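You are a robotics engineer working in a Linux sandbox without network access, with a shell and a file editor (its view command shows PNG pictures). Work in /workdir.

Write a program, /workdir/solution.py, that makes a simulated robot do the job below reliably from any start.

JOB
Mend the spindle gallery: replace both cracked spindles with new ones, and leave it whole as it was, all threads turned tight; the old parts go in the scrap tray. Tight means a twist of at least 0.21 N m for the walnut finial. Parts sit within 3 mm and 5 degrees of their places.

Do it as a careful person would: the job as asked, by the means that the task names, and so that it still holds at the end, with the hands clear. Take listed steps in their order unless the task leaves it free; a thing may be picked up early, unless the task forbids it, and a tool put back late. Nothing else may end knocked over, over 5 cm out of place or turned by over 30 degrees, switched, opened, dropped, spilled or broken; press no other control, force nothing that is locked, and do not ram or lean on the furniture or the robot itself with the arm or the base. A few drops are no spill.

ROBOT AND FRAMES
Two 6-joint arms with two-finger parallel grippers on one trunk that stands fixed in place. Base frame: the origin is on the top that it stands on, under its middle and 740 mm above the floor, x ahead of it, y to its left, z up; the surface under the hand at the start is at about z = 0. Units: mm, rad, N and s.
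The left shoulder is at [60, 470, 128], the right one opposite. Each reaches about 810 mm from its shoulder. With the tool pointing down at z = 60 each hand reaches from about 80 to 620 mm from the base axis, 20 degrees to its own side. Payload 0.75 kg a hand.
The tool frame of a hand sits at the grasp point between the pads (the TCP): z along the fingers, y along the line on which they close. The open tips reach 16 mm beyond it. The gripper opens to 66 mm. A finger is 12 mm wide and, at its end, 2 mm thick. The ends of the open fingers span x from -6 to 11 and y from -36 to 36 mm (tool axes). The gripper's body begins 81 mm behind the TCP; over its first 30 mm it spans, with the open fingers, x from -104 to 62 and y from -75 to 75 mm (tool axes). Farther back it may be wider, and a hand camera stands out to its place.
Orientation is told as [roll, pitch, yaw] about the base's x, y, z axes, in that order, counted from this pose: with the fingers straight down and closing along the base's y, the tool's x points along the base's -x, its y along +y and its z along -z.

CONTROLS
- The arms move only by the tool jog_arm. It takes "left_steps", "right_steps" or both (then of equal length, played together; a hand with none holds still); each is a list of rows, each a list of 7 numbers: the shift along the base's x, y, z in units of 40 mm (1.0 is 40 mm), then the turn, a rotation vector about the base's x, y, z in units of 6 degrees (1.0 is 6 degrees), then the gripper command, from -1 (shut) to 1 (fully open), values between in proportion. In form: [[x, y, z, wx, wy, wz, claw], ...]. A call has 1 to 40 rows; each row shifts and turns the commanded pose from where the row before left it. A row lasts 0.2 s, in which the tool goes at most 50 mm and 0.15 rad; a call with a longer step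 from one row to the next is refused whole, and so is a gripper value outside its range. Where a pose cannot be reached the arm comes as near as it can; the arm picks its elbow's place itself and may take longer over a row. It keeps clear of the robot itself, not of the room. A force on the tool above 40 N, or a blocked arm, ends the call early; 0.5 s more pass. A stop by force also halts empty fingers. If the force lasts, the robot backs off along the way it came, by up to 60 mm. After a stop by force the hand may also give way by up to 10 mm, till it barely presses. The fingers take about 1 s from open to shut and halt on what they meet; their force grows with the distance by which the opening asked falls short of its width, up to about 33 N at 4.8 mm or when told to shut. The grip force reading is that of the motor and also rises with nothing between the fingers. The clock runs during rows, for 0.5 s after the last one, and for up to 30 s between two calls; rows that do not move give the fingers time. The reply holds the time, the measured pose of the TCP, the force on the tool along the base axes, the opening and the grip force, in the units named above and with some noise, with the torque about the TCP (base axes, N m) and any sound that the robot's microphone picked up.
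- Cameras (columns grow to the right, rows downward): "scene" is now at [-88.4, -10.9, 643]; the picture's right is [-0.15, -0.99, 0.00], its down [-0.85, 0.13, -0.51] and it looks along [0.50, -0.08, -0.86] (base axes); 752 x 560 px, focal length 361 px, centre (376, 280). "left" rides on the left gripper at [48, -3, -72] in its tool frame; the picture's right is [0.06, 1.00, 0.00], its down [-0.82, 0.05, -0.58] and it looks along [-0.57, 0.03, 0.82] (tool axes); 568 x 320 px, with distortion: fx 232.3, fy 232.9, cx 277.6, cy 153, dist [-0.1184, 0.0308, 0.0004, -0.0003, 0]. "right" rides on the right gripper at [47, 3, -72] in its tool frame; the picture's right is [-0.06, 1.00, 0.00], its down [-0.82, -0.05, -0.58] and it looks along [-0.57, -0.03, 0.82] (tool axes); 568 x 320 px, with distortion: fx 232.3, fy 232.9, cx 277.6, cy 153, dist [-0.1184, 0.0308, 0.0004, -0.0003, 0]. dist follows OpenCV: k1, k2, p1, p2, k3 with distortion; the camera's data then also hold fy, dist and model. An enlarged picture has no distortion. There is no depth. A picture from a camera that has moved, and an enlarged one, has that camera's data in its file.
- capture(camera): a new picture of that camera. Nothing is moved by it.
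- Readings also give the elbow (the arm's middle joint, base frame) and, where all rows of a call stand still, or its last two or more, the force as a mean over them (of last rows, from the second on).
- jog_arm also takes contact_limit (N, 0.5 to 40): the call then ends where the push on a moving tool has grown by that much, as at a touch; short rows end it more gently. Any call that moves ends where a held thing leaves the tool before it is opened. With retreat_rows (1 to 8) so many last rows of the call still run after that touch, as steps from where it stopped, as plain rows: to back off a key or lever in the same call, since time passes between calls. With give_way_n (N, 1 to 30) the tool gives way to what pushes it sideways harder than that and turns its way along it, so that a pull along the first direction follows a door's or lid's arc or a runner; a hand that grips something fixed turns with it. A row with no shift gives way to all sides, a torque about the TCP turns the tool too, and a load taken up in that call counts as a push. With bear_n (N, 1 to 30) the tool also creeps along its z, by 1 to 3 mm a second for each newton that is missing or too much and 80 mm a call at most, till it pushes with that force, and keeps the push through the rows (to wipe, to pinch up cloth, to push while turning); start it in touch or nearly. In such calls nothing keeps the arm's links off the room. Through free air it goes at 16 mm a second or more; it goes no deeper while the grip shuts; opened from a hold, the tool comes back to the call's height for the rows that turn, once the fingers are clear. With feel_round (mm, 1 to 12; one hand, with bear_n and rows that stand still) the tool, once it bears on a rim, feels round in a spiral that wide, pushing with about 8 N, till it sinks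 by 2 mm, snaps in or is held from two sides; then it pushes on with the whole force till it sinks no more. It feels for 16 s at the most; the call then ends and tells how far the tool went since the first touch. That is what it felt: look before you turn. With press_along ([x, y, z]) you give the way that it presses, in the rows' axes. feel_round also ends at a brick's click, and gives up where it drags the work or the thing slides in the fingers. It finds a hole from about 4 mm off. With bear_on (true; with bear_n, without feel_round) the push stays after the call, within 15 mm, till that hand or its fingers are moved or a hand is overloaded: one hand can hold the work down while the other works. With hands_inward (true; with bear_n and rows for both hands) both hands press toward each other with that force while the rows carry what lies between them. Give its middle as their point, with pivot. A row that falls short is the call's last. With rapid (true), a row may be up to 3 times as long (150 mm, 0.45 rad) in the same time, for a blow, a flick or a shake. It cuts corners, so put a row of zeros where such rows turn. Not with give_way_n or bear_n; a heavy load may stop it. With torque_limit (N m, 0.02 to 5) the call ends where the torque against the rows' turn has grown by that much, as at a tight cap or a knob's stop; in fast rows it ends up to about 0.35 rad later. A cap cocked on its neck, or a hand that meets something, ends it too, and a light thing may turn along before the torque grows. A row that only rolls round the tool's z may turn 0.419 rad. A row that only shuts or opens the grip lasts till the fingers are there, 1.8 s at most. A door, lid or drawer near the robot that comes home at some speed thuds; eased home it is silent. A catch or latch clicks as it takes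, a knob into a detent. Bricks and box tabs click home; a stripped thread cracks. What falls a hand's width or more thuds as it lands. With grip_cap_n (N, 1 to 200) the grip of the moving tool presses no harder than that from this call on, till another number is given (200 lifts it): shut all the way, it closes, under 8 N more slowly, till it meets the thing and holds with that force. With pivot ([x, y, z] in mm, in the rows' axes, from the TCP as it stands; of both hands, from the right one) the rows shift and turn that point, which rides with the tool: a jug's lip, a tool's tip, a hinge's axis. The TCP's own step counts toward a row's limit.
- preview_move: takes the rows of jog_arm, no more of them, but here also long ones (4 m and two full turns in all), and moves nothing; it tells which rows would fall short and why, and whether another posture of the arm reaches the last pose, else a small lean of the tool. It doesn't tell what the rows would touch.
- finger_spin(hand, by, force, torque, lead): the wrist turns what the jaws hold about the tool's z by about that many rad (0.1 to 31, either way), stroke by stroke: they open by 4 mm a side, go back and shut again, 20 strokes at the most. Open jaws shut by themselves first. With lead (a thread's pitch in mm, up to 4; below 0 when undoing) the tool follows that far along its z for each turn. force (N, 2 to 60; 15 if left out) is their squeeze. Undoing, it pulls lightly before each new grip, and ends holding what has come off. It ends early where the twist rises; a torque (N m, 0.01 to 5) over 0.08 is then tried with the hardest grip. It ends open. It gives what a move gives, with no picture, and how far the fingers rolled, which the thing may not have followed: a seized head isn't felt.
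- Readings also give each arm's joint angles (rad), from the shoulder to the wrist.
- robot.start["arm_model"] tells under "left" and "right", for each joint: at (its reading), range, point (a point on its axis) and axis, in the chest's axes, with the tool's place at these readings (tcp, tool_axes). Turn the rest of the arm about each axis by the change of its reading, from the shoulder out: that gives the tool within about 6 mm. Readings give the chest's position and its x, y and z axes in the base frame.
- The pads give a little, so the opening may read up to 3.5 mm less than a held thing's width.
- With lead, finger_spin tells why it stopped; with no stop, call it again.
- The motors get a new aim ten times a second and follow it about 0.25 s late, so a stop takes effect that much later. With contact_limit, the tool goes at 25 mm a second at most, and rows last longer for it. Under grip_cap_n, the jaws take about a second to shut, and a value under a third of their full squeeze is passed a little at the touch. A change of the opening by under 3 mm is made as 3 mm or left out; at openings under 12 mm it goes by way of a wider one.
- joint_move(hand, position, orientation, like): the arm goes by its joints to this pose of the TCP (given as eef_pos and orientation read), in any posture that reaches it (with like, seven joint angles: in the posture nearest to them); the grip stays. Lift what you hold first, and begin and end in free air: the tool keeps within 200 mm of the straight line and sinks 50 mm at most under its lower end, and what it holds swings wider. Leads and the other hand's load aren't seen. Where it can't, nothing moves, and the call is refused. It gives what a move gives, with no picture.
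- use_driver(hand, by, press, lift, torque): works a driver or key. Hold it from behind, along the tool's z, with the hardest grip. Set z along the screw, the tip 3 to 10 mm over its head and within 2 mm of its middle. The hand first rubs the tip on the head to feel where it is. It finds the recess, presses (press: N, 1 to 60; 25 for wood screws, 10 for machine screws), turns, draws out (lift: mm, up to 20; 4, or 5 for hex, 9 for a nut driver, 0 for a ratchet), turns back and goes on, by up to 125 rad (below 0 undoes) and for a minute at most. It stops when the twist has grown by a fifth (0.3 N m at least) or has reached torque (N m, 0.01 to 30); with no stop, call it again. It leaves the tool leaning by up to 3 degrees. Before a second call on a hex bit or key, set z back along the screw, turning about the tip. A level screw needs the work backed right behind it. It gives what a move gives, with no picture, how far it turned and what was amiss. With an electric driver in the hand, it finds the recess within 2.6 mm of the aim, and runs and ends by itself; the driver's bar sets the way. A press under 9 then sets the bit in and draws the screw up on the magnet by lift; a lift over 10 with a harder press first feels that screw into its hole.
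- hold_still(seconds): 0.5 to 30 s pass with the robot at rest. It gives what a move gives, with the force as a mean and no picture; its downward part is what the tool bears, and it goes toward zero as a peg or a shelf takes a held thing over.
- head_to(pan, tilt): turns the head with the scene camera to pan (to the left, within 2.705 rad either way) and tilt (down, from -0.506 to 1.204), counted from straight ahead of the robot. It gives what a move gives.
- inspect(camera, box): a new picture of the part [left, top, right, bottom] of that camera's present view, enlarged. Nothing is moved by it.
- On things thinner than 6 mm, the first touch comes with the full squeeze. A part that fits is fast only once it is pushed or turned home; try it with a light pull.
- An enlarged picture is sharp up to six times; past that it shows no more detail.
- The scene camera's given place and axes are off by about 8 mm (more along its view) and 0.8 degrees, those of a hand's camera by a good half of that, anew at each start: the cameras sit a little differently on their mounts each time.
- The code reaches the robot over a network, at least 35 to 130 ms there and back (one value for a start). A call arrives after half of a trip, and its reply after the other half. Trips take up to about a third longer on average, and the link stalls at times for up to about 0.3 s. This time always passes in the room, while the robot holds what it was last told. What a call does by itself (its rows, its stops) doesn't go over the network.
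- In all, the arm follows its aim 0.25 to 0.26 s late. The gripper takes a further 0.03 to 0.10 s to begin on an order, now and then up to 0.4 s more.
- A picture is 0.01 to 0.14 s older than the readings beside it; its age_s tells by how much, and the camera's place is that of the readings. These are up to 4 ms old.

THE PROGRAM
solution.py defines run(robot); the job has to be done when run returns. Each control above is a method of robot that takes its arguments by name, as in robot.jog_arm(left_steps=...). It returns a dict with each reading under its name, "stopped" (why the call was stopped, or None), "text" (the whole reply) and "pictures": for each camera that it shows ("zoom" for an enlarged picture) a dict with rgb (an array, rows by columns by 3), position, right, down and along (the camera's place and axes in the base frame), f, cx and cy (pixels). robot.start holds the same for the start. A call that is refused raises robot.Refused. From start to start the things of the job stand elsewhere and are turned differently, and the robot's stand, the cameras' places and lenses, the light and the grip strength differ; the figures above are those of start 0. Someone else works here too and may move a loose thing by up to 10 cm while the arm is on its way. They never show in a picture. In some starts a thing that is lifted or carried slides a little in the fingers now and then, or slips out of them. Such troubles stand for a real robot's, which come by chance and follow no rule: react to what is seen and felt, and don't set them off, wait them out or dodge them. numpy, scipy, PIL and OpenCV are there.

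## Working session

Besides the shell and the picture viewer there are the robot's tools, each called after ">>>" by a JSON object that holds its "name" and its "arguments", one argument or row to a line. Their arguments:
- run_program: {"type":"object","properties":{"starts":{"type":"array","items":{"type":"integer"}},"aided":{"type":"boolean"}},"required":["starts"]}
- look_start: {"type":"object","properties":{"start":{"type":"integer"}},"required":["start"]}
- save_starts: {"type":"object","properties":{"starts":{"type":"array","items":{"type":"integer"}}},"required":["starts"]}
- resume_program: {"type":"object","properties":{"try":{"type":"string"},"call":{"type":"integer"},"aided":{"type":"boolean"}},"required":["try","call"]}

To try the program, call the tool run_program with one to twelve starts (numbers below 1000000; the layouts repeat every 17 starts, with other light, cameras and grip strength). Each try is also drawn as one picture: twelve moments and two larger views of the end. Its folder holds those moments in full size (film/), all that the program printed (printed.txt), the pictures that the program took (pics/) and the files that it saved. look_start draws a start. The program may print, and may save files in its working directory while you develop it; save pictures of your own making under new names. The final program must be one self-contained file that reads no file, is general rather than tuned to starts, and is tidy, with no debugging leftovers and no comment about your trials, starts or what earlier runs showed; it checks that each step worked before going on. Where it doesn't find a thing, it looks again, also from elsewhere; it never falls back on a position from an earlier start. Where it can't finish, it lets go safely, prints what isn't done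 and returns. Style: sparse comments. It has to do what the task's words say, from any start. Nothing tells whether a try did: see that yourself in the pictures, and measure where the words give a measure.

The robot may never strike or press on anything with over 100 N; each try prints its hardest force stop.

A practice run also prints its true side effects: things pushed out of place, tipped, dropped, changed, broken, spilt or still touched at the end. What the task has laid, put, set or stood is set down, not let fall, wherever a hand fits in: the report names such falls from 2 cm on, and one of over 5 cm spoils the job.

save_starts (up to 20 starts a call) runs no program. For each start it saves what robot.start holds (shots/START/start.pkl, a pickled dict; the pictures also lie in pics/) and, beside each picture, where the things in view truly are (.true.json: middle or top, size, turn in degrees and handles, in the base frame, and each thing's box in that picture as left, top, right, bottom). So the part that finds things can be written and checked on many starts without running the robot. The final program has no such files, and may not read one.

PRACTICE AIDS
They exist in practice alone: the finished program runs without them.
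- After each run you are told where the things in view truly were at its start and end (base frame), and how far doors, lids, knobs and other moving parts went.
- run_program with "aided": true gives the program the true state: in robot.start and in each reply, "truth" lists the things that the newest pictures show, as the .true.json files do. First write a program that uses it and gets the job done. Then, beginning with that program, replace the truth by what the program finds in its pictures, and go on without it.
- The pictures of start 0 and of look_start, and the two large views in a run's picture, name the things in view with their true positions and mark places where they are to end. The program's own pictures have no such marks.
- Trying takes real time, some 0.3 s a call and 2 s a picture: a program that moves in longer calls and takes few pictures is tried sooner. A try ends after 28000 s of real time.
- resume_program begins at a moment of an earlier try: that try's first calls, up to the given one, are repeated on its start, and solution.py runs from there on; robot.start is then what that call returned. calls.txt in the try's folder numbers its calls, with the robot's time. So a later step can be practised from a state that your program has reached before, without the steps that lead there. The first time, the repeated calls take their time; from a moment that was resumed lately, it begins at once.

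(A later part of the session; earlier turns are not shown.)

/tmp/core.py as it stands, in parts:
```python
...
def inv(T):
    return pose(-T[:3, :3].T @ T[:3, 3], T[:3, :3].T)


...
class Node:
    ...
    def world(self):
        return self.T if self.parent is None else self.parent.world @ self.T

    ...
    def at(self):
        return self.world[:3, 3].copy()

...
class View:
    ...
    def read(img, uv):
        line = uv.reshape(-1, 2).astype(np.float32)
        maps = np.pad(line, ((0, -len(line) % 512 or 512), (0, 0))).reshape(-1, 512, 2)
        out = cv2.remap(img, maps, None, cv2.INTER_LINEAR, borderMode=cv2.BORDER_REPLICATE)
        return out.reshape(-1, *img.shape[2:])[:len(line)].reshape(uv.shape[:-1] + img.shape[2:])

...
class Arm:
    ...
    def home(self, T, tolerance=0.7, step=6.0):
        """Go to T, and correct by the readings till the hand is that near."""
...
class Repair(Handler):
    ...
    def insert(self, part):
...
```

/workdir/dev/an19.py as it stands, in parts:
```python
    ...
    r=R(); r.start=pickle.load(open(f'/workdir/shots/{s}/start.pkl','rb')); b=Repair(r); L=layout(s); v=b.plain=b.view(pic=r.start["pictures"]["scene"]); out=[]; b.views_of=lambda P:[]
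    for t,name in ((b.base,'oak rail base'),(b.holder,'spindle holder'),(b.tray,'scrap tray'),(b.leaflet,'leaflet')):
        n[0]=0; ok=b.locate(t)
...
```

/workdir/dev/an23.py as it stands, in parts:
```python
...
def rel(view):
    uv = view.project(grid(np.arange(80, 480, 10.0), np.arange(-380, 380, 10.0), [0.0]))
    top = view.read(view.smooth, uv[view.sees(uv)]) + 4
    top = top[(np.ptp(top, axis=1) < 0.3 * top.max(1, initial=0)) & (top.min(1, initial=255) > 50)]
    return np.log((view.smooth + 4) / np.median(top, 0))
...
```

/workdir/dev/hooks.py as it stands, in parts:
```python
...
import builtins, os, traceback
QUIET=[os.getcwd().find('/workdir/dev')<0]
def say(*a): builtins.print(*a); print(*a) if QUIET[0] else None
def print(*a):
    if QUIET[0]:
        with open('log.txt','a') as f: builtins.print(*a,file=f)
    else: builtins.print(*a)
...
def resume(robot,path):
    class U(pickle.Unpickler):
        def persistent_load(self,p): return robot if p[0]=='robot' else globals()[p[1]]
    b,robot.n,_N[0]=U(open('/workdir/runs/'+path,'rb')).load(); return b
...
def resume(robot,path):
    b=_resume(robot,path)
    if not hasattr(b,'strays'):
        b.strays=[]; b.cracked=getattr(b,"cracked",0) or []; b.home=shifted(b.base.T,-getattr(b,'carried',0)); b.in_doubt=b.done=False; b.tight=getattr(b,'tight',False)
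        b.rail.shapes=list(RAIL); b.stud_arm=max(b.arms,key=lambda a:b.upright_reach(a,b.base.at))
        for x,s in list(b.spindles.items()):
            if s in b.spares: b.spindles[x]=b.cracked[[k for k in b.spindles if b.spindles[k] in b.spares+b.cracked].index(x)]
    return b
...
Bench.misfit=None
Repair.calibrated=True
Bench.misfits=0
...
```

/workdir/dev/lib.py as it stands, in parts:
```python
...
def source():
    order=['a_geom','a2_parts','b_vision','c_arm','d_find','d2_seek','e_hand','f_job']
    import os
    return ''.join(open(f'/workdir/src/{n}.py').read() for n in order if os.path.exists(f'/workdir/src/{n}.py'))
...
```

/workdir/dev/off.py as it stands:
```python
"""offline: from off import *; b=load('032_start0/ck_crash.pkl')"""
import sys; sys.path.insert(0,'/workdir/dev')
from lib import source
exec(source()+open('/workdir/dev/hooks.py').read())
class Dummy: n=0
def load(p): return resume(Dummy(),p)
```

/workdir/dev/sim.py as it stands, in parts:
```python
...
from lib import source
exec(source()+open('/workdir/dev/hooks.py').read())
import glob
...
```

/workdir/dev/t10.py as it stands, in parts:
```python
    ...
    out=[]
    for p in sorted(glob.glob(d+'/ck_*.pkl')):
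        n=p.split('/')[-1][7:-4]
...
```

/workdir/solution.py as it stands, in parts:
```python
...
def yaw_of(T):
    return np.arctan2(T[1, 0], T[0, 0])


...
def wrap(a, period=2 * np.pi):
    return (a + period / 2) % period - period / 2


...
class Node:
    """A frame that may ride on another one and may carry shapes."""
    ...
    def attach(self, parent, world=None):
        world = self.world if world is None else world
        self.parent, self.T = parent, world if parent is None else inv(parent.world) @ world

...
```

```bash
cd /workdir && head -12 dev/an23.py; cat > dev/an24.py <<'EOF'
import sys,glob,json,os
sys.path.insert(0,'/workdir/dev'); os.chdir('/workdir/dev')
from lib import source
import numpy as np
exec(source()+open('/workdir/dev/hooks.py').read())
class R: pass
def truthof(n):
    for s in (n%17, ):
        for f in glob.glob('/workdir/shots/%d/pics/000_scene.true.json'%s):
            for t in json.load(open(f))['things']:
                if t['name']=='oak rail base': return np.array(t['centre'][:2])
for d in sorted(glob.glob('/workdir/runs/09[0-3]_start*')):
    n=int(d.split('start')[1]); cks=sorted(glob.glob(d+'/ck_*.pkl')); rel=lambda f:f.split('runs/')[1]
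    first=resume(R(),rel([c for c in cks if 'calibrate' in c][0])); last=resume(R(),rel(cks[-1]))
    cal=resume(R(),rel(cks[cks.index([c for c in cks if 'calibrate' in c][0])+1]))
    t=truthof(n)
    via=last.eye.world@inv(first.eye.world)@first.base.world
    e=last.eye.at; p=via[:3,3]; onplane=e+(p-e)*e[2]/(e[2]-p[2])
    print(n,'home',(last.home[:2,3]-t).round(0),'survey',(first.base.at[:2]-t).round(0),'cal',(cal.base.at[:2]-t).round(0),'via eye',(via[:2,3]-t).round(0),'z %.1f'%via[2,3],'plane',(onplane[:2]-t).round(0),'end',(last.base.at[:2]-t).round(0))
EOF
python3 dev/an24.py 2>&1 | tail -40
```

```text
import off
from off import *
from lib import loadpic, sheet
import glob
def rel(view):
    uv = view.project(grid(np.arange(80, 480, 10.0), np.arange(-380, 380, 10.0), [0.0]))
    top = view.read(view.smooth, uv[view.sees(uv)]) + 4
    top = top[(np.ptp(top, axis=1) < 0.3 * top.max(1, initial=0)) & (top.min(1, initial=255) > 50)]
    return np.log((view.smooth + 4) / np.median(top, 0))
for d in sorted(glob.glob('../runs/04[289]_*')):
    cks=sorted(glob.glob(d+'/ck_*find_cracked.pkl'))
    if not cks: continue
6018 home [3. 1.] survey [4. 1.] cal [-2. -1.] via eye [-3. -0.] z 0.1 plane [-3. -0.] end [-9. -8.]
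6019 home [3. 9.] survey [4. 8.] cal [4. 4.] via eye [2. 1.] z 0.2 plane [2. 1.] end [ -5. -13.]
6020 home [18.  1.] survey [18.  1.] cal [6. 2.] via eye [1. 4.] z 0.4 plane [1. 4.] end [-2. 21.]
6021 home [2. 5.] survey [2. 4.] cal [ 3. -0.] via eye [ 4. -2.] z 0.2 plane [ 5. -2.] end [-2.  5.]
6022 home [-5. -7.] survey [-5. -7.] cal [-1. -5.] via eye [-0. -2.] z 0.2 plane [-0. -2.] end [-5.  8.]
6023 home [ 2. -4.] survey [ 2. -5.] cal [ 4. -2.] via eye [4. 1.] z 0.3 plane [5. 1.] end [-0.  9.]
6024 home [2. 2.] survey [2. 2.] cal [ 2. -1.] via eye [4. 1.] z 0.4 plane [4. 1.] end [ 3. -4.]
6025 home [-9. -7.] survey [-9. -6.] cal [-7. -4.] via eye [-4. -6.] z 0.4 plane [-4. -6.] end [-12.  -2.]
6026 home [-7. -0.] survey [-7. -1.] cal [-8.  0.] via eye [-5. -4.] z 0.5 plane [-5. -4.] end [-9.  6.]
6027 home [9. 7.] survey [9. 6.] cal [1. 3.] via eye [-0.  5.] z 0.3 plane [0. 5.] end [-7. -2.]
6028 home [-3.  7.] survey [-3.  7.] cal [3. 6.] via eye [ 6. -3.] z 0.0 plane [ 6. -3.] end [ -6. -21.]
6029 home [-9.  5.] survey [-9.  4.] cal [-7.  3.] via eye [-4.  0.] z 0.1 plane [-4.  0.] end [ -8. -12.]
6030 home [-8.  7.] survey [-9.  7.] cal [-3. -0.] via eye [ 1. -4.] z 0.3 plane [ 1. -4.] end [-10.  14.]
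6031 home [ 3. -3.] survey [ 3. -3.] cal [ 4. -1.] via eye [ 4. -0.] z 0.3 plane [ 4. -0.] end [3. 3.]
6032 home [-4.  3.] survey [-4.  2.] cal [-1.  2.] via eye [ 2. -0.] z 0.1 plane [ 2. -0.] end [-2. 18.]
6033 home [-5. -3.] survey [-6. -3.] cal [-0. -2.] via eye [ 1. -2.] z 0.2 plane [ 1. -2.] end [-12.   9.]
6034 home [1. 4.] survey [0. 3.] cal [-2.  2.] via eye [-4.  0.] z 0.1 plane [-4.  0.] end [-9. 25.]
6035 home [1. 1.] survey [1. 0.] cal [-2. -1.] via eye [-3. -0.] z 0.1 plane [-3. -0.] end [-11.  -9.]
6036 home [-5. 13.] survey [-5. 12.] cal [0. 5.] via eye [1. 1.] z 0.3 plane [1. 1.] end [-2.  2.]
6037 home [ 3. -5.] survey [ 3. -4.] cal [ 1. -1.] via eye [-0.  3.] z 0.4 plane [0. 3.] end [1. 2.]
6038 home [ 5. -1.] survey [ 5. -1.] cal [ 4. -2.] via eye [ 4. -1.] z 0.2 plane [ 5. -1.] end [-1.  9.]
6039 home [-12.  -2.] survey [-12.  -2.] cal [-4. -1.] via eye [-1. -2.] z -0.1 plane [-1. -2.] end [-5.  4.]
6040 home [-13.  -7.] survey [-13.  -7.] cal [-2. -2.] via eye [ 1. -0.] z 0.5 plane [ 1. -0.] end [1. 4.]
6041 home [-11.   6.] survey [-11.   5.] cal [-3.  0.] via eye [3. 1.] z 0.4 plane [3. 1.] end [ 2. -0.]
6042 home [-10.   2.] survey [-10.   2.] cal [-7.  0.] via eye [-3. -6.] z 0.5 plane [-3. -6.] end [-25.  14.]
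6043 home [3. 3.] survey [3. 3.] cal [-5.  2.] via eye [-4. -3.] z 0.1 plane [-4. -3.] end [-8.  5.]
6047 home [-10.   3.] survey [-12.   3.] cal [-5. -2.] via eye [-1. -5.] z 0.2 plane [-0. -5.] end [-15.  10.]
6044 home [-4.  3.] survey [-4.  3.] cal [-4.  2.] via eye [-0.  5.] z 0.1 plane [-0.  5.] end [-7. -4.]
6045 home [-11.   6.] survey [-12.   6.] cal [-5.  7.] via eye [ 2. -2.] z -0.0 plane [ 2. -2.] end [-12. -20.]
6046 home [-7. -4.] survey [-7. -4.] cal [-7. -0.] via eye [-4. -1.] z 0.2 plane [-4. -1.] end [-10. -12.]
6048 home [  3. -11.] survey [  3. -11.] cal [ 4. -3.] via eye [ 4. -0.] z 0.2 plane [ 4. -0.] end [-2.  9.]
6049 home [3. 0.] survey [3. 0.] cal [2. 1.] via eye [ 3. -0.] z 0.2 plane [ 3. -0.] end [-3. 18.]
6050 home [ 2. -5.] survey [ 3. -5.] cal [ 2. -2.] via eye [ 2. -2.] z 0.1 plane [ 2. -2.] end [-6.  5.]
6051 home [ 1. -1.] survey [ 1. -1.] cal [-1.  1.] via eye [-3.  1.] z 0.2 plane [-3.  1.] end [-3. 13.]
6052 home [-0.  2.] survey [0. 2.] cal [-3. -0.] via eye [-5. -1.] z 0.1 plane [-5. -1.] end [-12.  -8.]
6053 home [ 8. -2.] survey [ 8. -2.] cal [5. 0.] via eye [3. 1.] z 0.4 plane [3. 1.] end [ -9. -17.]
```

```bash
cd /workdir && grep -n "head_to\|self.home\|\.home\b" src/*.py | grep -v "arm.home"; grep -l "STEP put_back" runs/0[5-9]*/log.txt | while read f; do echo "$f $(grep -h 'carried\|TROUBLE' $f | tr -s ' ' | tr '\n' '|')"; done; echo; grep -l "STEP bring_within" runs/0[5-9]*/log.txt | while read f; do n=$(echo $f | sed 's/.*start\([0-9]*\).*/\1/'); echo -n "$((n%17)) "; done
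```

```text
src/f_job.py:17:        self.home = np.eye(4)
src/f_job.py:55:                self.home = thing.T @ inv(before) @ self.home
src/f_job.py:206:        return self.home[:3, 3] - self.base.at, wrap(yaw_of(self.home) - yaw_of(self.base.T))
runs/053_start3007/log.txt  carried [-45. 65. 0.] [377.11 74.85 0. ] -71.4272079731693| carried [ 51.6 -65.7 -0. ] [417.02 22.85 -0. ] -72.22802072485975|
runs/054_start3002/log.txt  carried [ 1.41 26.8 -0. ] [284. -15.04 -0. ] 69.73004100103785|
runs/054_start3016/log.txt  carried [-15. 20. 0.] [360.09 56.85 0. ] 59.686344508802044| carried [ 26.2 -29.77 -0. ] [372.33 41.31 0. ] 59.96140044509563|
runs/058_start3024/log.txt  carried [-40. 65. 0.] [376.69 74.17 0. ] -70.741794534009| carried [ 41.14 -65.16 -0. ] [408.95 22.6 0. ] -72.25243448741718|
runs/060_start3018/log.txt TROUBLE 333 take_rail the handrail is not where it was| carried [11.98 29.58 -0. ] [312.34 -28.84 0. ] -50.02497804397022|
runs/064_start4001/log.txt  carried [-1.44 6.15 0. ] [250.19 -11.55 -0. ] -56.75211840507083|
runs/064_start4002/log.txt  carried [-20. 15. 0.] [354.08 53.39 -0. ] 59.87256456861369| carried [ 30.83 -21.98 0. ] [373.63 43.99 -0. ] 60.117207106587244|
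runs/064_start4007/log.txt TROUBLE 339 pick_up Trouble('the left hand was stopped: stopped in row 7 (left hand): the force on the tool passed its limit at 42 N (the readings are from after the stop); the commanded pose is now the measured one')| carried [ 26.36 -11.54 -0. ] [357.4 70.36 0. ] 44.698893224881935|
runs/064_start4010/log.txt  carried [-35. 65. 0.] [384.94 73.21 0. ] -71.01119632115874| carried [ 25.01 -60.71 0. ] [409.67 24.34 0. ] -72.46499152767126|
runs/065_start4014/log.txt TROUBLE 310 take_rail Trouble('the left hand has lost its load')| carried [ 5.68 -28.54 -0. ] [259.03 1.94 -0. ] 75.0748166209766|
runs/065_start4019/log.txt  carried [-20. 15. 0.] [360.86 57.27 0. ] 59.68989761581535| carried [ 29.76 -20.22 -0. ] [385.14 48.97 0. ] 59.75566046187916|
runs/066_start4027/log.txt  carried [-50. 50. 0.] [367.92 58.55 -0. ] -70.87090651082518| carried [ 44.36 -45.46 0. ] [402.65 25.33 -0. ] -70.91369006886634|
runs/066_start4040/log.txt  carried [16.37 45.45 -0. ] [197.02 -3.66 -0. ] 68.04308561192744|
runs/067_start4036/log.txt  carried [-20. 20. 0.] [352.64 57.12 -0. ] 59.36065800809293| carried [ 29.67 -37.64 -0. ] [370.78 38.82 0. ] 59.73489838769596|
runs/067_start4044/log.txt  carried [-35. 65. 0.] [381.94 75. 0. ] -70.91527908026256| carried [ 16.46 -54.2 -0. ] [406.04 22.18 0. ] -72.56472151879277|
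runs/068_start4044/log.txt  carried [-35. 65. 0.] [381.48 72.44 0. ] -70.83577438148059| carried [ 25.67 -56.3 -0. ] [402.61 20.8 -0. ] -71.30668664263142|
runs/070_start5005/log.txt  carried [-10. 25. 0.] [361.04 60.73 0. ] 59.3812351969721| carried [ 19.1 -39.16 -0. ] [366.83 39.06 0. ] 59.316975623144586|
runs/072_start5013/log.txt  carried [-55. 55. 0.] [366.46 63.94 0. ] -70.73276065729323| carried [ 51.26 -52.35 -0. ] [407.7 22.16 -0. ] -72.99064315894525|
runs/075_start6016/log.txt  carried [-50. 60. 0.] [370.11 67.47 0. ] -71.35544596447751| carried [ 47.6 -55.87 0. ] [409.73 16.24 0. ] -71.7091730089641|
runs/090_start6025/log.txt  carried [-15. 20. 0.] [357.66 54.71 -0. ] 59.61569838220345| carried [ 12.37 -24.34 -0. ] [363.29 39.17 0. ] 58.510791424720935|
runs/091_start6033/log.txt  carried [-45. 65. 0.] [373.28 71.66 -0. ] -71.1482042389356| carried [ 41.48 -67.75 -0. ] [405.78 18.22 0. ] -72.54898977929487|
runs/092_start6037/log.txt  carried [ 7.63 -26.61 0. ] [261.19 7.68 0. ] 75.5624851706579|
runs/093_start6050/log.txt  carried [-55. 60. 0.] [364.43 66.39 -0. ] -71.44727457268246| carried [ 50.95 -57.64 -0. ] [411.58 14.04 0. ] -72.61037414666494|

7 7 15 7 15 7 7 15 2 7 15 7 15 15 7 15 15 7 15 7 15 
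```

```bash
cd /workdir && python3 - <<'EOF'
p='src/f_job.py'; s=open(p).read()
s=s.replace('''        self.home = np.eye(4)
''','''        self.home = Node("home")  # rides on the scene camera, whose errors then cancel
''')
s=s.replace('''                self.home = thing.T @ inv(before) @ self.home
''','''                self.home.attach(self.eye, thing.T @ inv(before) @ self.home.world)
''')
s=s.replace('''        return self.home[:3, 3] - self.base.at, wrap(yaw_of(self.home) - yaw_of(self.base.T))
''','''        return (self.home.at - self.base.at) * [1, 1, 0], wrap(yaw_of(self.home.world) - yaw_of(self.base.T))
''')
open(p,'w').write(s)
EOF
diff src/f_job.py src_v12/f_job.py; grep -n "self.eye\|self.head" src/*.py; python3 dev/mk.py && python3 -m pyflakes solution.py 2>/dev/null; python3 -c "import ast;ast.parse(open('solution.py').read())"; md5sum solution.py; python3 -c "
print([n for n in range(7018,7100) if n%17 in (7,15)])"
```

```text
17c17
<         self.home = Node("home")  # rides on the scene camera, whose errors then cancel
---
>         self.home = np.eye(4)
55c55
<                 self.home.attach(self.eye, thing.T @ inv(before) @ self.home.world)
---
>                 self.home = thing.T @ inv(before) @ self.home
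206c206
<         return (self.home.at - self.base.at) * [1, 1, 0], wrap(yaw_of(self.home.world) - yaw_of(self.base.T))
---
>         return self.home[:3, 3] - self.base.at, wrap(yaw_of(self.home) - yaw_of(self.base.T))
src/d2_seek.py:111:        return (self.plain.read(self.news, uv) > 0.5) | ~self.plain.sees(uv) | hidden(P, self.eye.at, self.things()[1:])
src/d_find.py:11:        self.head = Node("head")
src/d_find.py:12:        self.eye = Node("scene camera", parent=self.head)
src/d_find.py:13:        self.belief.loosen(self.eye, spread(9, 0.9, 0.9))
src/d_find.py:47:        name, camera = (arm.side, arm.camera) if arm else ("scene", self.eye)
src/d_find.py:60:            self.head.T, self.whole = camera_pose(pic), view
src/f_job.py:55:                self.home.attach(self.eye, thing.T @ inv(before) @ self.home.world)
47778fb4652011f7e159bdb732502e14  solution.py
[7019, 7028, 7036, 7045, 7053, 7062, 7070, 7079, 7087, 7096]
```

>>> {"name": "run_program", "arguments": {
  "starts": [7018,7019,7020,7021,7022,7023,7024,7028,7045]
}}

```text
start 7018: the program ran to its end; ended at 974 s after 453 calls; force stops 0; side effects: none; picture: runs/096_start7018/film.png
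truly, at the start (base frame, mm): oak rail base middle [185.0, 26.0, 77.0], turned -61.0 degrees; oak spindle middle [124.0, 136.0, 78.0], turned -61.0 degrees; oak spindle middle [230.0, 367.0, 70.0], turned -119.0 degrees; oak spindle middle [165.0, 63.0, 78.0], turned -61.0 degrees; oak spindle middle [205.0, 324.0, 70.0], turned -119.0 degrees; oak spindle middle [226.0, -47.0, 78.0], turned -61.0 degrees; oak spindle middle [247.0, -84.0, 78.0], turned -61.0 degrees; oak handrail middle [185.0, 26.0, 135.0], turned -61.0 degrees; walnut finial middle [185.0, 26.0, 161.0], turned -61.0 degrees; cracked spindle middle [145.0, 100.0, 78.0], turned -61.0 degrees; cracked spindle middle [206.0, -10.0, 78.0], turned -61.0 degrees; scrap tray top [303.0, -334.0, 4.0], turned -98.0 degrees; spindle holder middle [278.0, 312.0, 11.0], turned -119.0 degrees; leaflet middle [560.0, -13.0, 133.0], turned -79.0 degrees; scrap tray middle [303.0, -334.0, 15.0], turned -98.0 degrees
truly, at the end (base frame, mm): oak rail base middle [178.0, 52.0, 77.0], turned -62.0 degrees; oak spindle middle [119.0, 163.0, 78.0], turned -62.0 degrees; oak spindle middle [139.0, 126.0, 78.0], turned 165.0 degrees; oak spindle middle [158.0, 89.0, 78.0], turned -62.0 degrees; oak spindle middle [197.0, 14.0, 78.0], turned -130.0 degrees; oak spindle middle [217.0, -23.0, 78.0], turned -62.0 degrees; oak spindle middle [236.0, -60.0, 78.0], turned -62.0 degrees; oak handrail middle [178.0, 52.0, 135.0], turned -62.0 degrees; walnut finial middle [178.0, 52.0, 161.0], turned -10.0 degrees; cracked spindle middle [299.0, -357.0, 13.0], turned 81.0 degrees; cracked spindle middle [303.0, -317.0, 13.0], turned -98.0 degrees; scrap tray top [303.0, -334.0, 4.0], turned -98.0 degrees; scrap tray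 middle [303.0, -334.0, 15.0], turned -98.0 degrees; spindle holder middle [278.0, 312.0, 11.0], turned -119.0 degrees; walnut brace middle [333.0, 575.0, 18.0], turned -90.0 degrees; walnut brace middle [295.0, 575.0, 18.0], turned -90.0 degrees

start 7019: the program ran to its end; ended at 1043 s after 508 calls; force stops 0; side effects: none; picture: runs/096_start7019/film.png
truly, at the start (base frame, mm): oak rail base middle [418.0, 9.0, 77.0], turned -71.0 degrees; oak spindle middle [377.0, 129.0, 78.0], turned -71.0 degrees; oak spindle middle [186.0, 267.0, 70.0], turned -62.0 degrees; oak spindle middle [404.0, 49.0, 78.0], turned -71.0 degrees; oak spindle middle [209.0, 222.0, 70.0], turned -62.0 degrees; oak spindle middle [445.0, -70.0, 78.0], turned -71.0 degrees; oak spindle middle [459.0, -110.0, 78.0], turned -71.0 degrees; oak handrail middle [418.0, 9.0, 135.0], turned -71.0 degrees; walnut finial middle [418.0, 9.0, 161.0], turned -71.0 degrees; cracked spindle middle [391.0, 89.0, 78.0], turned -71.0 degrees; cracked spindle middle [431.0, -30.0, 78.0], turned -71.0 degrees; scrap tray top [349.0, -312.0, 4.0], turned -76.0 degrees; spindle holder middle [259.0, 277.0, 11.0], turned -62.0 degrees; scrap tray middle [349.0, -312.0, 15.0], turned -76.0 degrees; leaflet middle [632.0, 58.0, 133.0], turned -89.0 degrees
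truly, at the end (base frame, mm): oak rail base middle [409.0, 18.0, 77.0], turned -72.0 degrees; oak spindle middle [370.0, 138.0, 78.0], turned -72.0 degrees; oak spindle middle [422.0, -22.0, 78.0], turned -64.0 degrees; oak spindle middle [396.0, 58.0, 78.0], turned -72.0 degrees; oak spindle middle [383.0, 98.0, 78.0], turned -68.0 degrees; oak spindle middle [435.0, -62.0, 78.0], turned -72.0 degrees; oak spindle middle [448.0, -102.0, 78.0], turned -72.0 degrees; oak handrail middle [409.0, 18.0, 135.0], turned -72.0 degrees; walnut finial middle [409.0, 18.0, 161.0], turned 3.0 degrees; cracked spindle middle [355.0, -339.0, 13.0], turned 104.0 degrees; cracked spindle middle [344.0, -296.0, 13.0], turned -75.0 degrees; scrap tray top [349.0, -312.0, 4.0], turned -76.0 degrees; walnut brace middle [333.0, 575.0, 18.0], turned -90.0 degrees; scrap tray middle [349.0, -312.0, 15.0], turned -76.0 degrees; walnut brace middle [295.0, 575.0, 18.0], turned -90.0 degrees; walnut brace middle [371.0, 575.0, 18.0], turned -90.0 degrees

start 7020: the program ran to its end; ended at 999 s after 478 calls; force stops 0; side effects: none; picture: runs/096_start7020/film.png
truly, at the start (base frame, mm): oak rail base middle [198.0, 6.0, 77.0], turned -62.0 degrees; oak spindle middle [138.0, 117.0, 78.0], turned -62.0 degrees; oak spindle middle [248.0, 274.0, 70.0], turned -98.0 degrees; oak spindle middle [178.0, 43.0, 78.0], turned -62.0 degrees; oak spindle middle [241.0, 225.0, 70.0], turned -98.0 degrees; oak spindle middle [237.0, -68.0, 78.0], turned -62.0 degrees; oak spindle middle [257.0, -105.0, 78.0], turned -62.0 degrees; oak handrail middle [198.0, 6.0, 135.0], turned -62.0 degrees; walnut finial middle [198.0, 6.0, 161.0], turned -62.0 degrees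; cracked spindle middle [158.0, 80.0, 78.0], turned -62.0 degrees; cracked spindle middle [218.0, -31.0, 78.0], turned -62.0 degrees; scrap tray top [222.0, -311.0, 4.0], turned -113.0 degrees; spindle holder middle [313.0, 240.0, 11.0], turned -98.0 degrees; leaflet middle [579.0, -7.0, 133.0], turned -88.0 degrees; scrap tray middle [222.0, -311.0, 15.0], turned -113.0 degrees
truly, at the end (base frame, mm): oak rail base middle [196.0, 22.0, 77.0], turned -61.0 degrees; oak spindle middle [135.0, 132.0, 78.0], turned -61.0 degrees; oak spindle middle [216.0, -15.0, 78.0], turned -165.0 degrees; oak spindle middle [175.0, 58.0, 78.0], turned -61.0 degrees; oak spindle middle [155.0, 95.0, 78.0], turned 89.0 degrees; oak spindle middle [236.0, -52.0, 78.0], turned -61.0 degrees; oak spindle middle [256.0, -89.0, 78.0], turned -61.0 degrees; oak handrail middle [196.0, 21.0, 135.0], turned -61.0 degrees; walnut finial middle [196.0, 22.0, 161.0], turned 7.0 degrees; cracked spindle middle [215.0, -327.0, 13.0], turned -113.0 degrees; cracked spindle middle [235.0, -282.0, 13.0], turned -113.0 degrees; scrap tray top [222.0, -311.0, 4.0], turned -113.0 degrees; walnut brace middle [333.0, 575.0, 18.0], turned -90.0 degrees; walnut brace middle [295.0, 575.0, 18.0], turned -90.0 degrees; walnut brace middle [371.0, 575.0, 18.0], turned -90.0 degrees; walnut brace middle [257.0, 575.0, 18.0], turned -90.0 degrees

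start 7021: the program ran to its end; ended at 1022 s after 513 calls; force stops 0; side effects: none; picture: runs/096_start7021/film.png
truly, at the start (base frame, mm): oak rail base middle [258.0, -34.0, 77.0], turned -51.0 degrees; oak spindle middle [178.0, 64.0, 78.0], turned -51.0 degrees; oak spindle middle [205.0, 232.0, 70.0], turned -90.0 degrees; oak spindle middle [231.0, -1.0, 78.0], turned -51.0 degrees; oak spindle middle [205.0, 182.0, 70.0], turned -90.0 degrees; oak spindle middle [311.0, -99.0, 78.0], turned -51.0 degrees; oak spindle middle [337.0, -132.0, 78.0], turned -51.0 degrees; oak handrail middle [258.0, -34.0, 135.0], turned -51.0 degrees; walnut finial middle [258.0, -34.0, 161.0], turned -51.0 degrees; cracked spindle middle [205.0, 31.0, 78.0], turned -51.0 degrees; cracked spindle middle [284.0, -66.0, 78.0], turned -51.0 degrees; scrap tray top [319.0, -339.0, 4.0], turned -102.0 degrees; spindle holder middle [274.0, 207.0, 11.0], turned -90.0 degrees; scrap tray middle [319.0, -339.0, 15.0], turned -102.0 degrees; leaflet middle [571.0, 58.0, 133.0], turned -106.0 degrees
truly, at the end (base frame, mm): oak rail base middle [253.0, -41.0, 77.0], turned -52.0 degrees; oak spindle middle [176.0, 58.0, 78.0], turned -52.0 degrees; oak spindle middle [279.0, -74.0, 78.0], turned -75.0 degrees; oak spindle middle [227.0, -8.0, 78.0], turned -52.0 degrees; oak spindle middle [202.0, 25.0, 78.0], turned -30.0 degrees; oak spindle middle [304.0, -108.0, 78.0], turned -52.0 degrees; oak spindle middle [330.0, -141.0, 78.0], turned -52.0 degrees; oak handrail middle [253.0, -41.0, 135.0], turned -52.0 degrees; walnut finial middle [253.0, -41.0, 161.0], turned -150.0 degrees; cracked spindle middle [325.0, -313.0, 13.0], turned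 78.0 degrees; cracked spindle middle [317.0, -355.0, 13.0], turned -102.0 degrees; scrap tray top [319.0, -339.0, 4.0], turned -102.0 degrees; scrap tray middle [319.0, -339.0, 15.0], turned -102.0 degrees; walnut brace middle [333.0, 575.0, 18.0], turned -90.0 degrees; walnut brace middle [295.0, 575.0, 18.0], turned -90.0 degrees; walnut brace middle [371.0, 575.0, 18.0], turned -90.0 degrees

start 7022: the program ran to its end; ended at 1018 s after 490 calls; force stops 0; side effects: none; picture: runs/096_start7022/film.png
truly, at the start (base frame, mm): oak rail base middle [323.0, -38.0, 77.0], turned -128.0 degrees; oak spindle middle [401.0, 62.0, 78.0], turned -128.0 degrees; oak spindle middle [280.0, 292.0, 70.0], turned -99.0 degrees; oak spindle middle [349.0, -5.0, 78.0], turned -128.0 degrees; oak spindle middle [272.0, 243.0, 70.0], turned -99.0 degrees; oak spindle middle [271.0, -104.0, 78.0], turned -128.0 degrees; oak spindle middle [245.0, -137.0, 78.0], turned -128.0 degrees; oak handrail middle [323.0, -38.0, 135.0], turned -128.0 degrees; walnut finial middle [323.0, -38.0, 161.0], turned -128.0 degrees; cracked spindle middle [375.0, 29.0, 78.0], turned -128.0 degrees; cracked spindle middle [297.0, -71.0, 78.0], turned -128.0 degrees; scrap tray top [300.0, -309.0, 4.0], turned -120.0 degrees; spindle holder middle [344.0, 256.0, 11.0], turned -99.0 degrees; scrap tray middle [300.0, -309.0, 15.0], turned -120.0 degrees; leaflet middle [621.0, -6.0, 133.0], turned -88.0 degrees
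truly, at the end (base frame, mm): oak rail base middle [321.0, -53.0, 77.0], turned -129.0 degrees; oak spindle middle [400.0, 45.0, 78.0], turned -129.0 degrees; oak spindle middle [374.0, 13.0, 78.0], turned -144.0 degrees; oak spindle middle [347.0, -20.0, 78.0], turned -129.0 degrees; oak spindle middle [295.0, -85.0, 78.0], turned -163.0 degrees; oak spindle middle [268.0, -118.0, 78.0], turned -129.0 degrees; oak spindle middle [242.0, -151.0, 78.0], turned -129.0 degrees; oak handrail middle [321.0, -53.0, 135.0], turned -129.0 degrees; walnut finial middle [321.0, -53.0, 161.0], turned -29.0 degrees; cracked spindle middle [307.0, -300.0, 13.0], turned 60.0 degrees; cracked spindle middle [289.0, -328.0, 13.0], turned -120.0 degrees; scrap tray top [300.0, -309.0, 4.0], turned -120.0 degrees; scrap tray middle [300.0, -309.0, 15.0], turned -120.0 degrees; walnut brace middle [333.0, 575.0, 18.0], turned -90.0 degrees; walnut brace middle [295.0, 575.0, 18.0], turned -90.0 degrees; walnut brace middle [371.0, 575.0, 18.0], turned -90.0 degrees

start 7023: the program ran to its end; ended at 1017 s after 501 calls; force stops 0; side effects: none; picture: runs/096_start7023/film.png
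truly, at the start (base frame, mm): oak rail base middle [260.0, 6.0, 77.0], turned -104.0 degrees; oak spindle middle [291.0, 128.0, 78.0], turned -104.0 degrees; oak spindle middle [188.0, 293.0, 70.0], turned -64.0 degrees; oak spindle middle [270.0, 46.0, 78.0], turned -104.0 degrees; oak spindle middle [209.0, 248.0, 70.0], turned -64.0 degrees; oak spindle middle [240.0, -76.0, 78.0], turned -104.0 degrees; oak spindle middle [230.0, -117.0, 78.0], turned -104.0 degrees; oak handrail middle [260.0, 6.0, 135.0], turned -104.0 degrees; walnut finial middle [260.0, 6.0, 161.0], turned -104.0 degrees; cracked spindle middle [280.0, 87.0, 78.0], turned -104.0 degrees; cracked spindle middle [250.0, -35.0, 78.0], turned -104.0 degrees; scrap tray top [202.0, -301.0, 4.0], turned -97.0 degrees; spindle holder middle [261.0, 300.0, 11.0], turned -64.0 degrees; leaflet middle [538.0, -33.0, 133.0], turned -81.0 degrees; scrap tray middle [202.0, -301.0, 15.0], turned -97.0 degrees
truly, at the end (base frame, mm): oak rail base middle [258.0, 22.0, 77.0], turned -108.0 degrees; oak spindle middle [297.0, 142.0, 78.0], turned -108.0 degrees; oak spindle middle [246.0, -18.0, 78.0], turned -85.0 degrees; oak spindle middle [271.0, 62.0, 78.0], turned -107.0 degrees; oak spindle middle [284.0, 102.0, 78.0], turned -74.0 degrees; oak spindle middle [233.0, -58.0, 78.0], turned -108.0 degrees; oak spindle middle [220.0, -98.0, 78.0], turned -108.0 degrees; oak handrail middle [258.0, 22.0, 135.0], turned -108.0 degrees; walnut finial middle [258.0, 22.0, 161.0], turned 123.0 degrees; cracked spindle middle [200.0, -323.0, 13.0], turned 83.0 degrees; cracked spindle middle [205.0, -279.0, 13.0], turned 84.0 degrees; scrap tray top [202.0, -301.0, 4.0], turned -97.0 degrees; walnut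 brace middle [333.0, 575.0, 18.0], turned -90.0 degrees; walnut brace middle [295.0, 575.0, 18.0], turned -90.0 degrees; spindle holder middle [260.0, 301.0, 11.0], turned -65.0 degrees; walnut brace middle [371.0, 575.0, 18.0], turned -90.0 degrees

start 7024: the program ran to its end; ended at 911 s after 434 calls; force stops 0; side effects: none; picture: runs/096_start7024/film.png
truly, at the start (base frame, mm): oak rail base middle [284.0, 63.0, 77.0], turned -62.0 degrees; oak spindle middle [226.0, 174.0, 78.0], turned -62.0 degrees; oak spindle middle [134.0, 346.0, 70.0], turned -82.0 degrees; oak spindle middle [265.0, 100.0, 78.0], turned -62.0 degrees; oak spindle middle [140.0, 296.0, 70.0], turned -82.0 degrees; oak spindle middle [323.0, -12.0, 78.0], turned -62.0 degrees; oak spindle middle [343.0, -49.0, 78.0], turned -62.0 degrees; oak handrail middle [284.0, 63.0, 135.0], turned -62.0 degrees; walnut finial middle [284.0, 63.0, 161.0], turned -62.0 degrees; cracked spindle middle [245.0, 137.0, 78.0], turned -62.0 degrees; cracked spindle middle [304.0, 26.0, 78.0], turned -62.0 degrees; scrap tray top [228.0, -263.0, 4.0], turned -112.0 degrees; spindle holder middle [206.0, 330.0, 11.0], turned -82.0 degrees; leaflet middle [525.0, -5.0, 133.0], turned -88.0 degrees; scrap tray middle [228.0, -263.0, 15.0], turned -112.0 degrees; walnut brace middle [271.0, 625.0, 18.0], turned -90.0 degrees
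truly, at the end (base frame, mm): oak rail base middle [281.0, 75.0, 77.0], turned -65.0 degrees; oak spindle middle [228.0, 189.0, 78.0], turned -65.0 degrees; oak spindle middle [298.0, 37.0, 78.0], turned 32.0 degrees; oak spindle middle [263.0, 113.0, 78.0], turned -65.0 degrees; oak spindle middle [246.0, 151.0, 78.0], turned -81.0 degrees; oak spindle middle [316.0, -2.0, 78.0], turned -65.0 degrees; oak spindle middle [333.0, -40.0, 78.0], turned -65.0 degrees; oak handrail middle [281.0, 75.0, 135.0], turned -65.0 degrees; walnut finial middle [281.0, 75.0, 161.0], turned -31.0 degrees; cracked spindle middle [223.0, -280.0, 13.0], turned -112.0 degrees; cracked spindle middle [235.0, -248.0, 13.0], turned -112.0 degrees; scrap tray top [228.0, -263.0, 4.0], turned -112.0 degrees; spindle holder middle [205.0, 330.0, 11.0], turned -82.0 degrees; walnut brace middle [271.0, 625.0, 18.0], turned -90.0 degrees; walnut brace middle [233.0, 625.0, 18.0], turned -90.0 degrees; scrap tray middle [228.0, -263.0, 15.0], turned -112.0 degrees

start 7028: the program ran to its end; ended at 1057 s after 514 calls; force stops 0; side effects: none; picture: runs/096_start7028/film.png
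truly, at the start (base frame, mm): oak rail base middle [375.0, 41.0, 77.0], turned -120.0 degrees; oak spindle middle [437.0, 150.0, 78.0], turned -120.0 degrees; oak spindle middle [197.0, 309.0, 70.0], turned -54.0 degrees; oak spindle middle [396.0, 77.0, 78.0], turned -120.0 degrees; oak spindle middle [227.0, 269.0, 70.0], turned -54.0 degrees; oak spindle middle [333.0, -32.0, 78.0], turned -120.0 degrees; oak spindle middle [313.0, -69.0, 78.0], turned -120.0 degrees; oak handrail middle [375.0, 41.0, 135.0], turned -120.0 degrees; walnut finial middle [375.0, 41.0, 161.0], turned -120.0 degrees; cracked spindle middle [416.0, 114.0, 78.0], turned -120.0 degrees; cracked spindle middle [354.0, 4.0, 78.0], turned -120.0 degrees; scrap tray top [291.0, -245.0, 4.0], turned 53.0 degrees; spindle holder middle [268.0, 330.0, 11.0], turned -54.0 degrees; scrap tray middle [291.0, -245.0, 15.0], turned 53.0 degrees; leaflet middle [617.0, 8.0, 133.0], turned -87.0 degrees
truly, at the end (base frame, mm): oak rail base middle [374.0, 47.0, 77.0], turned -120.0 degrees; oak spindle middle [436.0, 156.0, 78.0], turned -120.0 degrees; oak spindle middle [353.0, 10.0, 78.0], turned -87.0 degrees; oak spindle middle [395.0, 83.0, 78.0], turned -120.0 degrees; oak spindle middle [415.0, 119.0, 78.0], turned -85.0 degrees; oak spindle middle [332.0, -26.0, 78.0], turned -120.0 degrees; oak spindle middle [312.0, -63.0, 78.0], turned -120.0 degrees; oak handrail middle [374.0, 47.0, 135.0], turned -120.0 degrees; walnut finial middle [374.0, 47.0, 161.0], turned -78.0 degrees; cracked spindle middle [282.0, -259.0, 13.0], turned 52.0 degrees; cracked spindle middle [303.0, -232.0, 13.0], turned 52.0 degrees; scrap tray top [291.0, -245.0, 4.0], turned 53.0 degrees; spindle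 holder middle [268.0, 330.0, 11.0], turned -54.0 degrees; walnut brace middle [333.0, 575.0, 18.0], turned -90.0 degrees; walnut brace middle [295.0, 575.0, 18.0], turned -90.0 degrees; walnut brace middle [371.0, 575.0, 18.0], turned -90.0 degrees

start 7045: the program ran to its end; ended at 1015 s after 491 calls; force stops 0; side effects: none; picture: runs/096_start7045/film.png
truly, at the start (base frame, mm): oak rail base middle [375.0, 41.0, 77.0], turned -120.0 degrees; oak spindle middle [437.0, 150.0, 78.0], turned -120.0 degrees; oak spindle middle [197.0, 309.0, 70.0], turned -54.0 degrees; oak spindle middle [396.0, 77.0, 78.0], turned -120.0 degrees; oak spindle middle [227.0, 269.0, 70.0], turned -54.0 degrees; oak spindle middle [333.0, -32.0, 78.0], turned -120.0 degrees; oak spindle middle [313.0, -69.0, 78.0], turned -120.0 degrees; oak handrail middle [375.0, 41.0, 135.0], turned -120.0 degrees; walnut finial middle [375.0, 41.0, 161.0], turned -120.0 degrees; cracked spindle middle [416.0, 114.0, 78.0], turned -120.0 degrees; cracked spindle middle [354.0, 4.0, 78.0], turned -120.0 degrees; scrap tray top [291.0, -245.0, 4.0], turned 53.0 degrees; spindle holder middle [268.0, 330.0, 11.0], turned -54.0 degrees; scrap tray middle [291.0, -245.0, 15.0], turned 53.0 degrees; leaflet middle [617.0, 8.0, 133.0], turned -87.0 degrees
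truly, at the end (base frame, mm): oak rail base middle [371.0, 47.0, 77.0], turned -120.0 degrees; oak spindle middle [434.0, 156.0, 78.0], turned -120.0 degrees; oak spindle middle [350.0, 11.0, 78.0], turned -90.0 degrees; oak spindle middle [392.0, 83.0, 78.0], turned -120.0 degrees; oak spindle middle [413.0, 120.0, 78.0], turned -84.0 degrees; oak spindle middle [329.0, -26.0, 78.0], turned -120.0 degrees; oak spindle middle [308.0, -62.0, 78.0], turned -120.0 degrees; oak handrail middle [371.0, 47.0, 135.0], turned -120.0 degrees; walnut finial middle [371.0, 47.0, 161.0], turned 151.0 degrees; cracked spindle middle [310.0, -223.0, 13.0], turned 53.0 degrees; cracked spindle middle [283.0, -258.0, 13.0], turned 52.0 degrees; scrap tray top [291.0, -245.0, 4.0], turned 53.0 degrees; spindle holder middle [268.0, 330.0, 11.0], turned -54.0 degrees; walnut brace middle [333.0, 575.0, 18.0], turned -90.0 degrees; walnut brace middle [295.0, 575.0, 18.0], turned -90.0 degrees; walnut brace middle [371.0, 575.0, 18.0], turned -90.0 degrees
```

```bash
cd /workdir && cp -r src src_v13 && cp solution.py dev/clean_v13.py && for d in runs/096_start70*; do echo "== $d $(cat $d/printed.txt)"; done
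```

```text
== runs/096_start7018 
== runs/096_start7019 
== runs/096_start7020 
== runs/096_start7021 
== runs/096_start7022 
== runs/096_start7023 
== runs/096_start7024 
== runs/096_start7028 
== runs/096_start7045 
```

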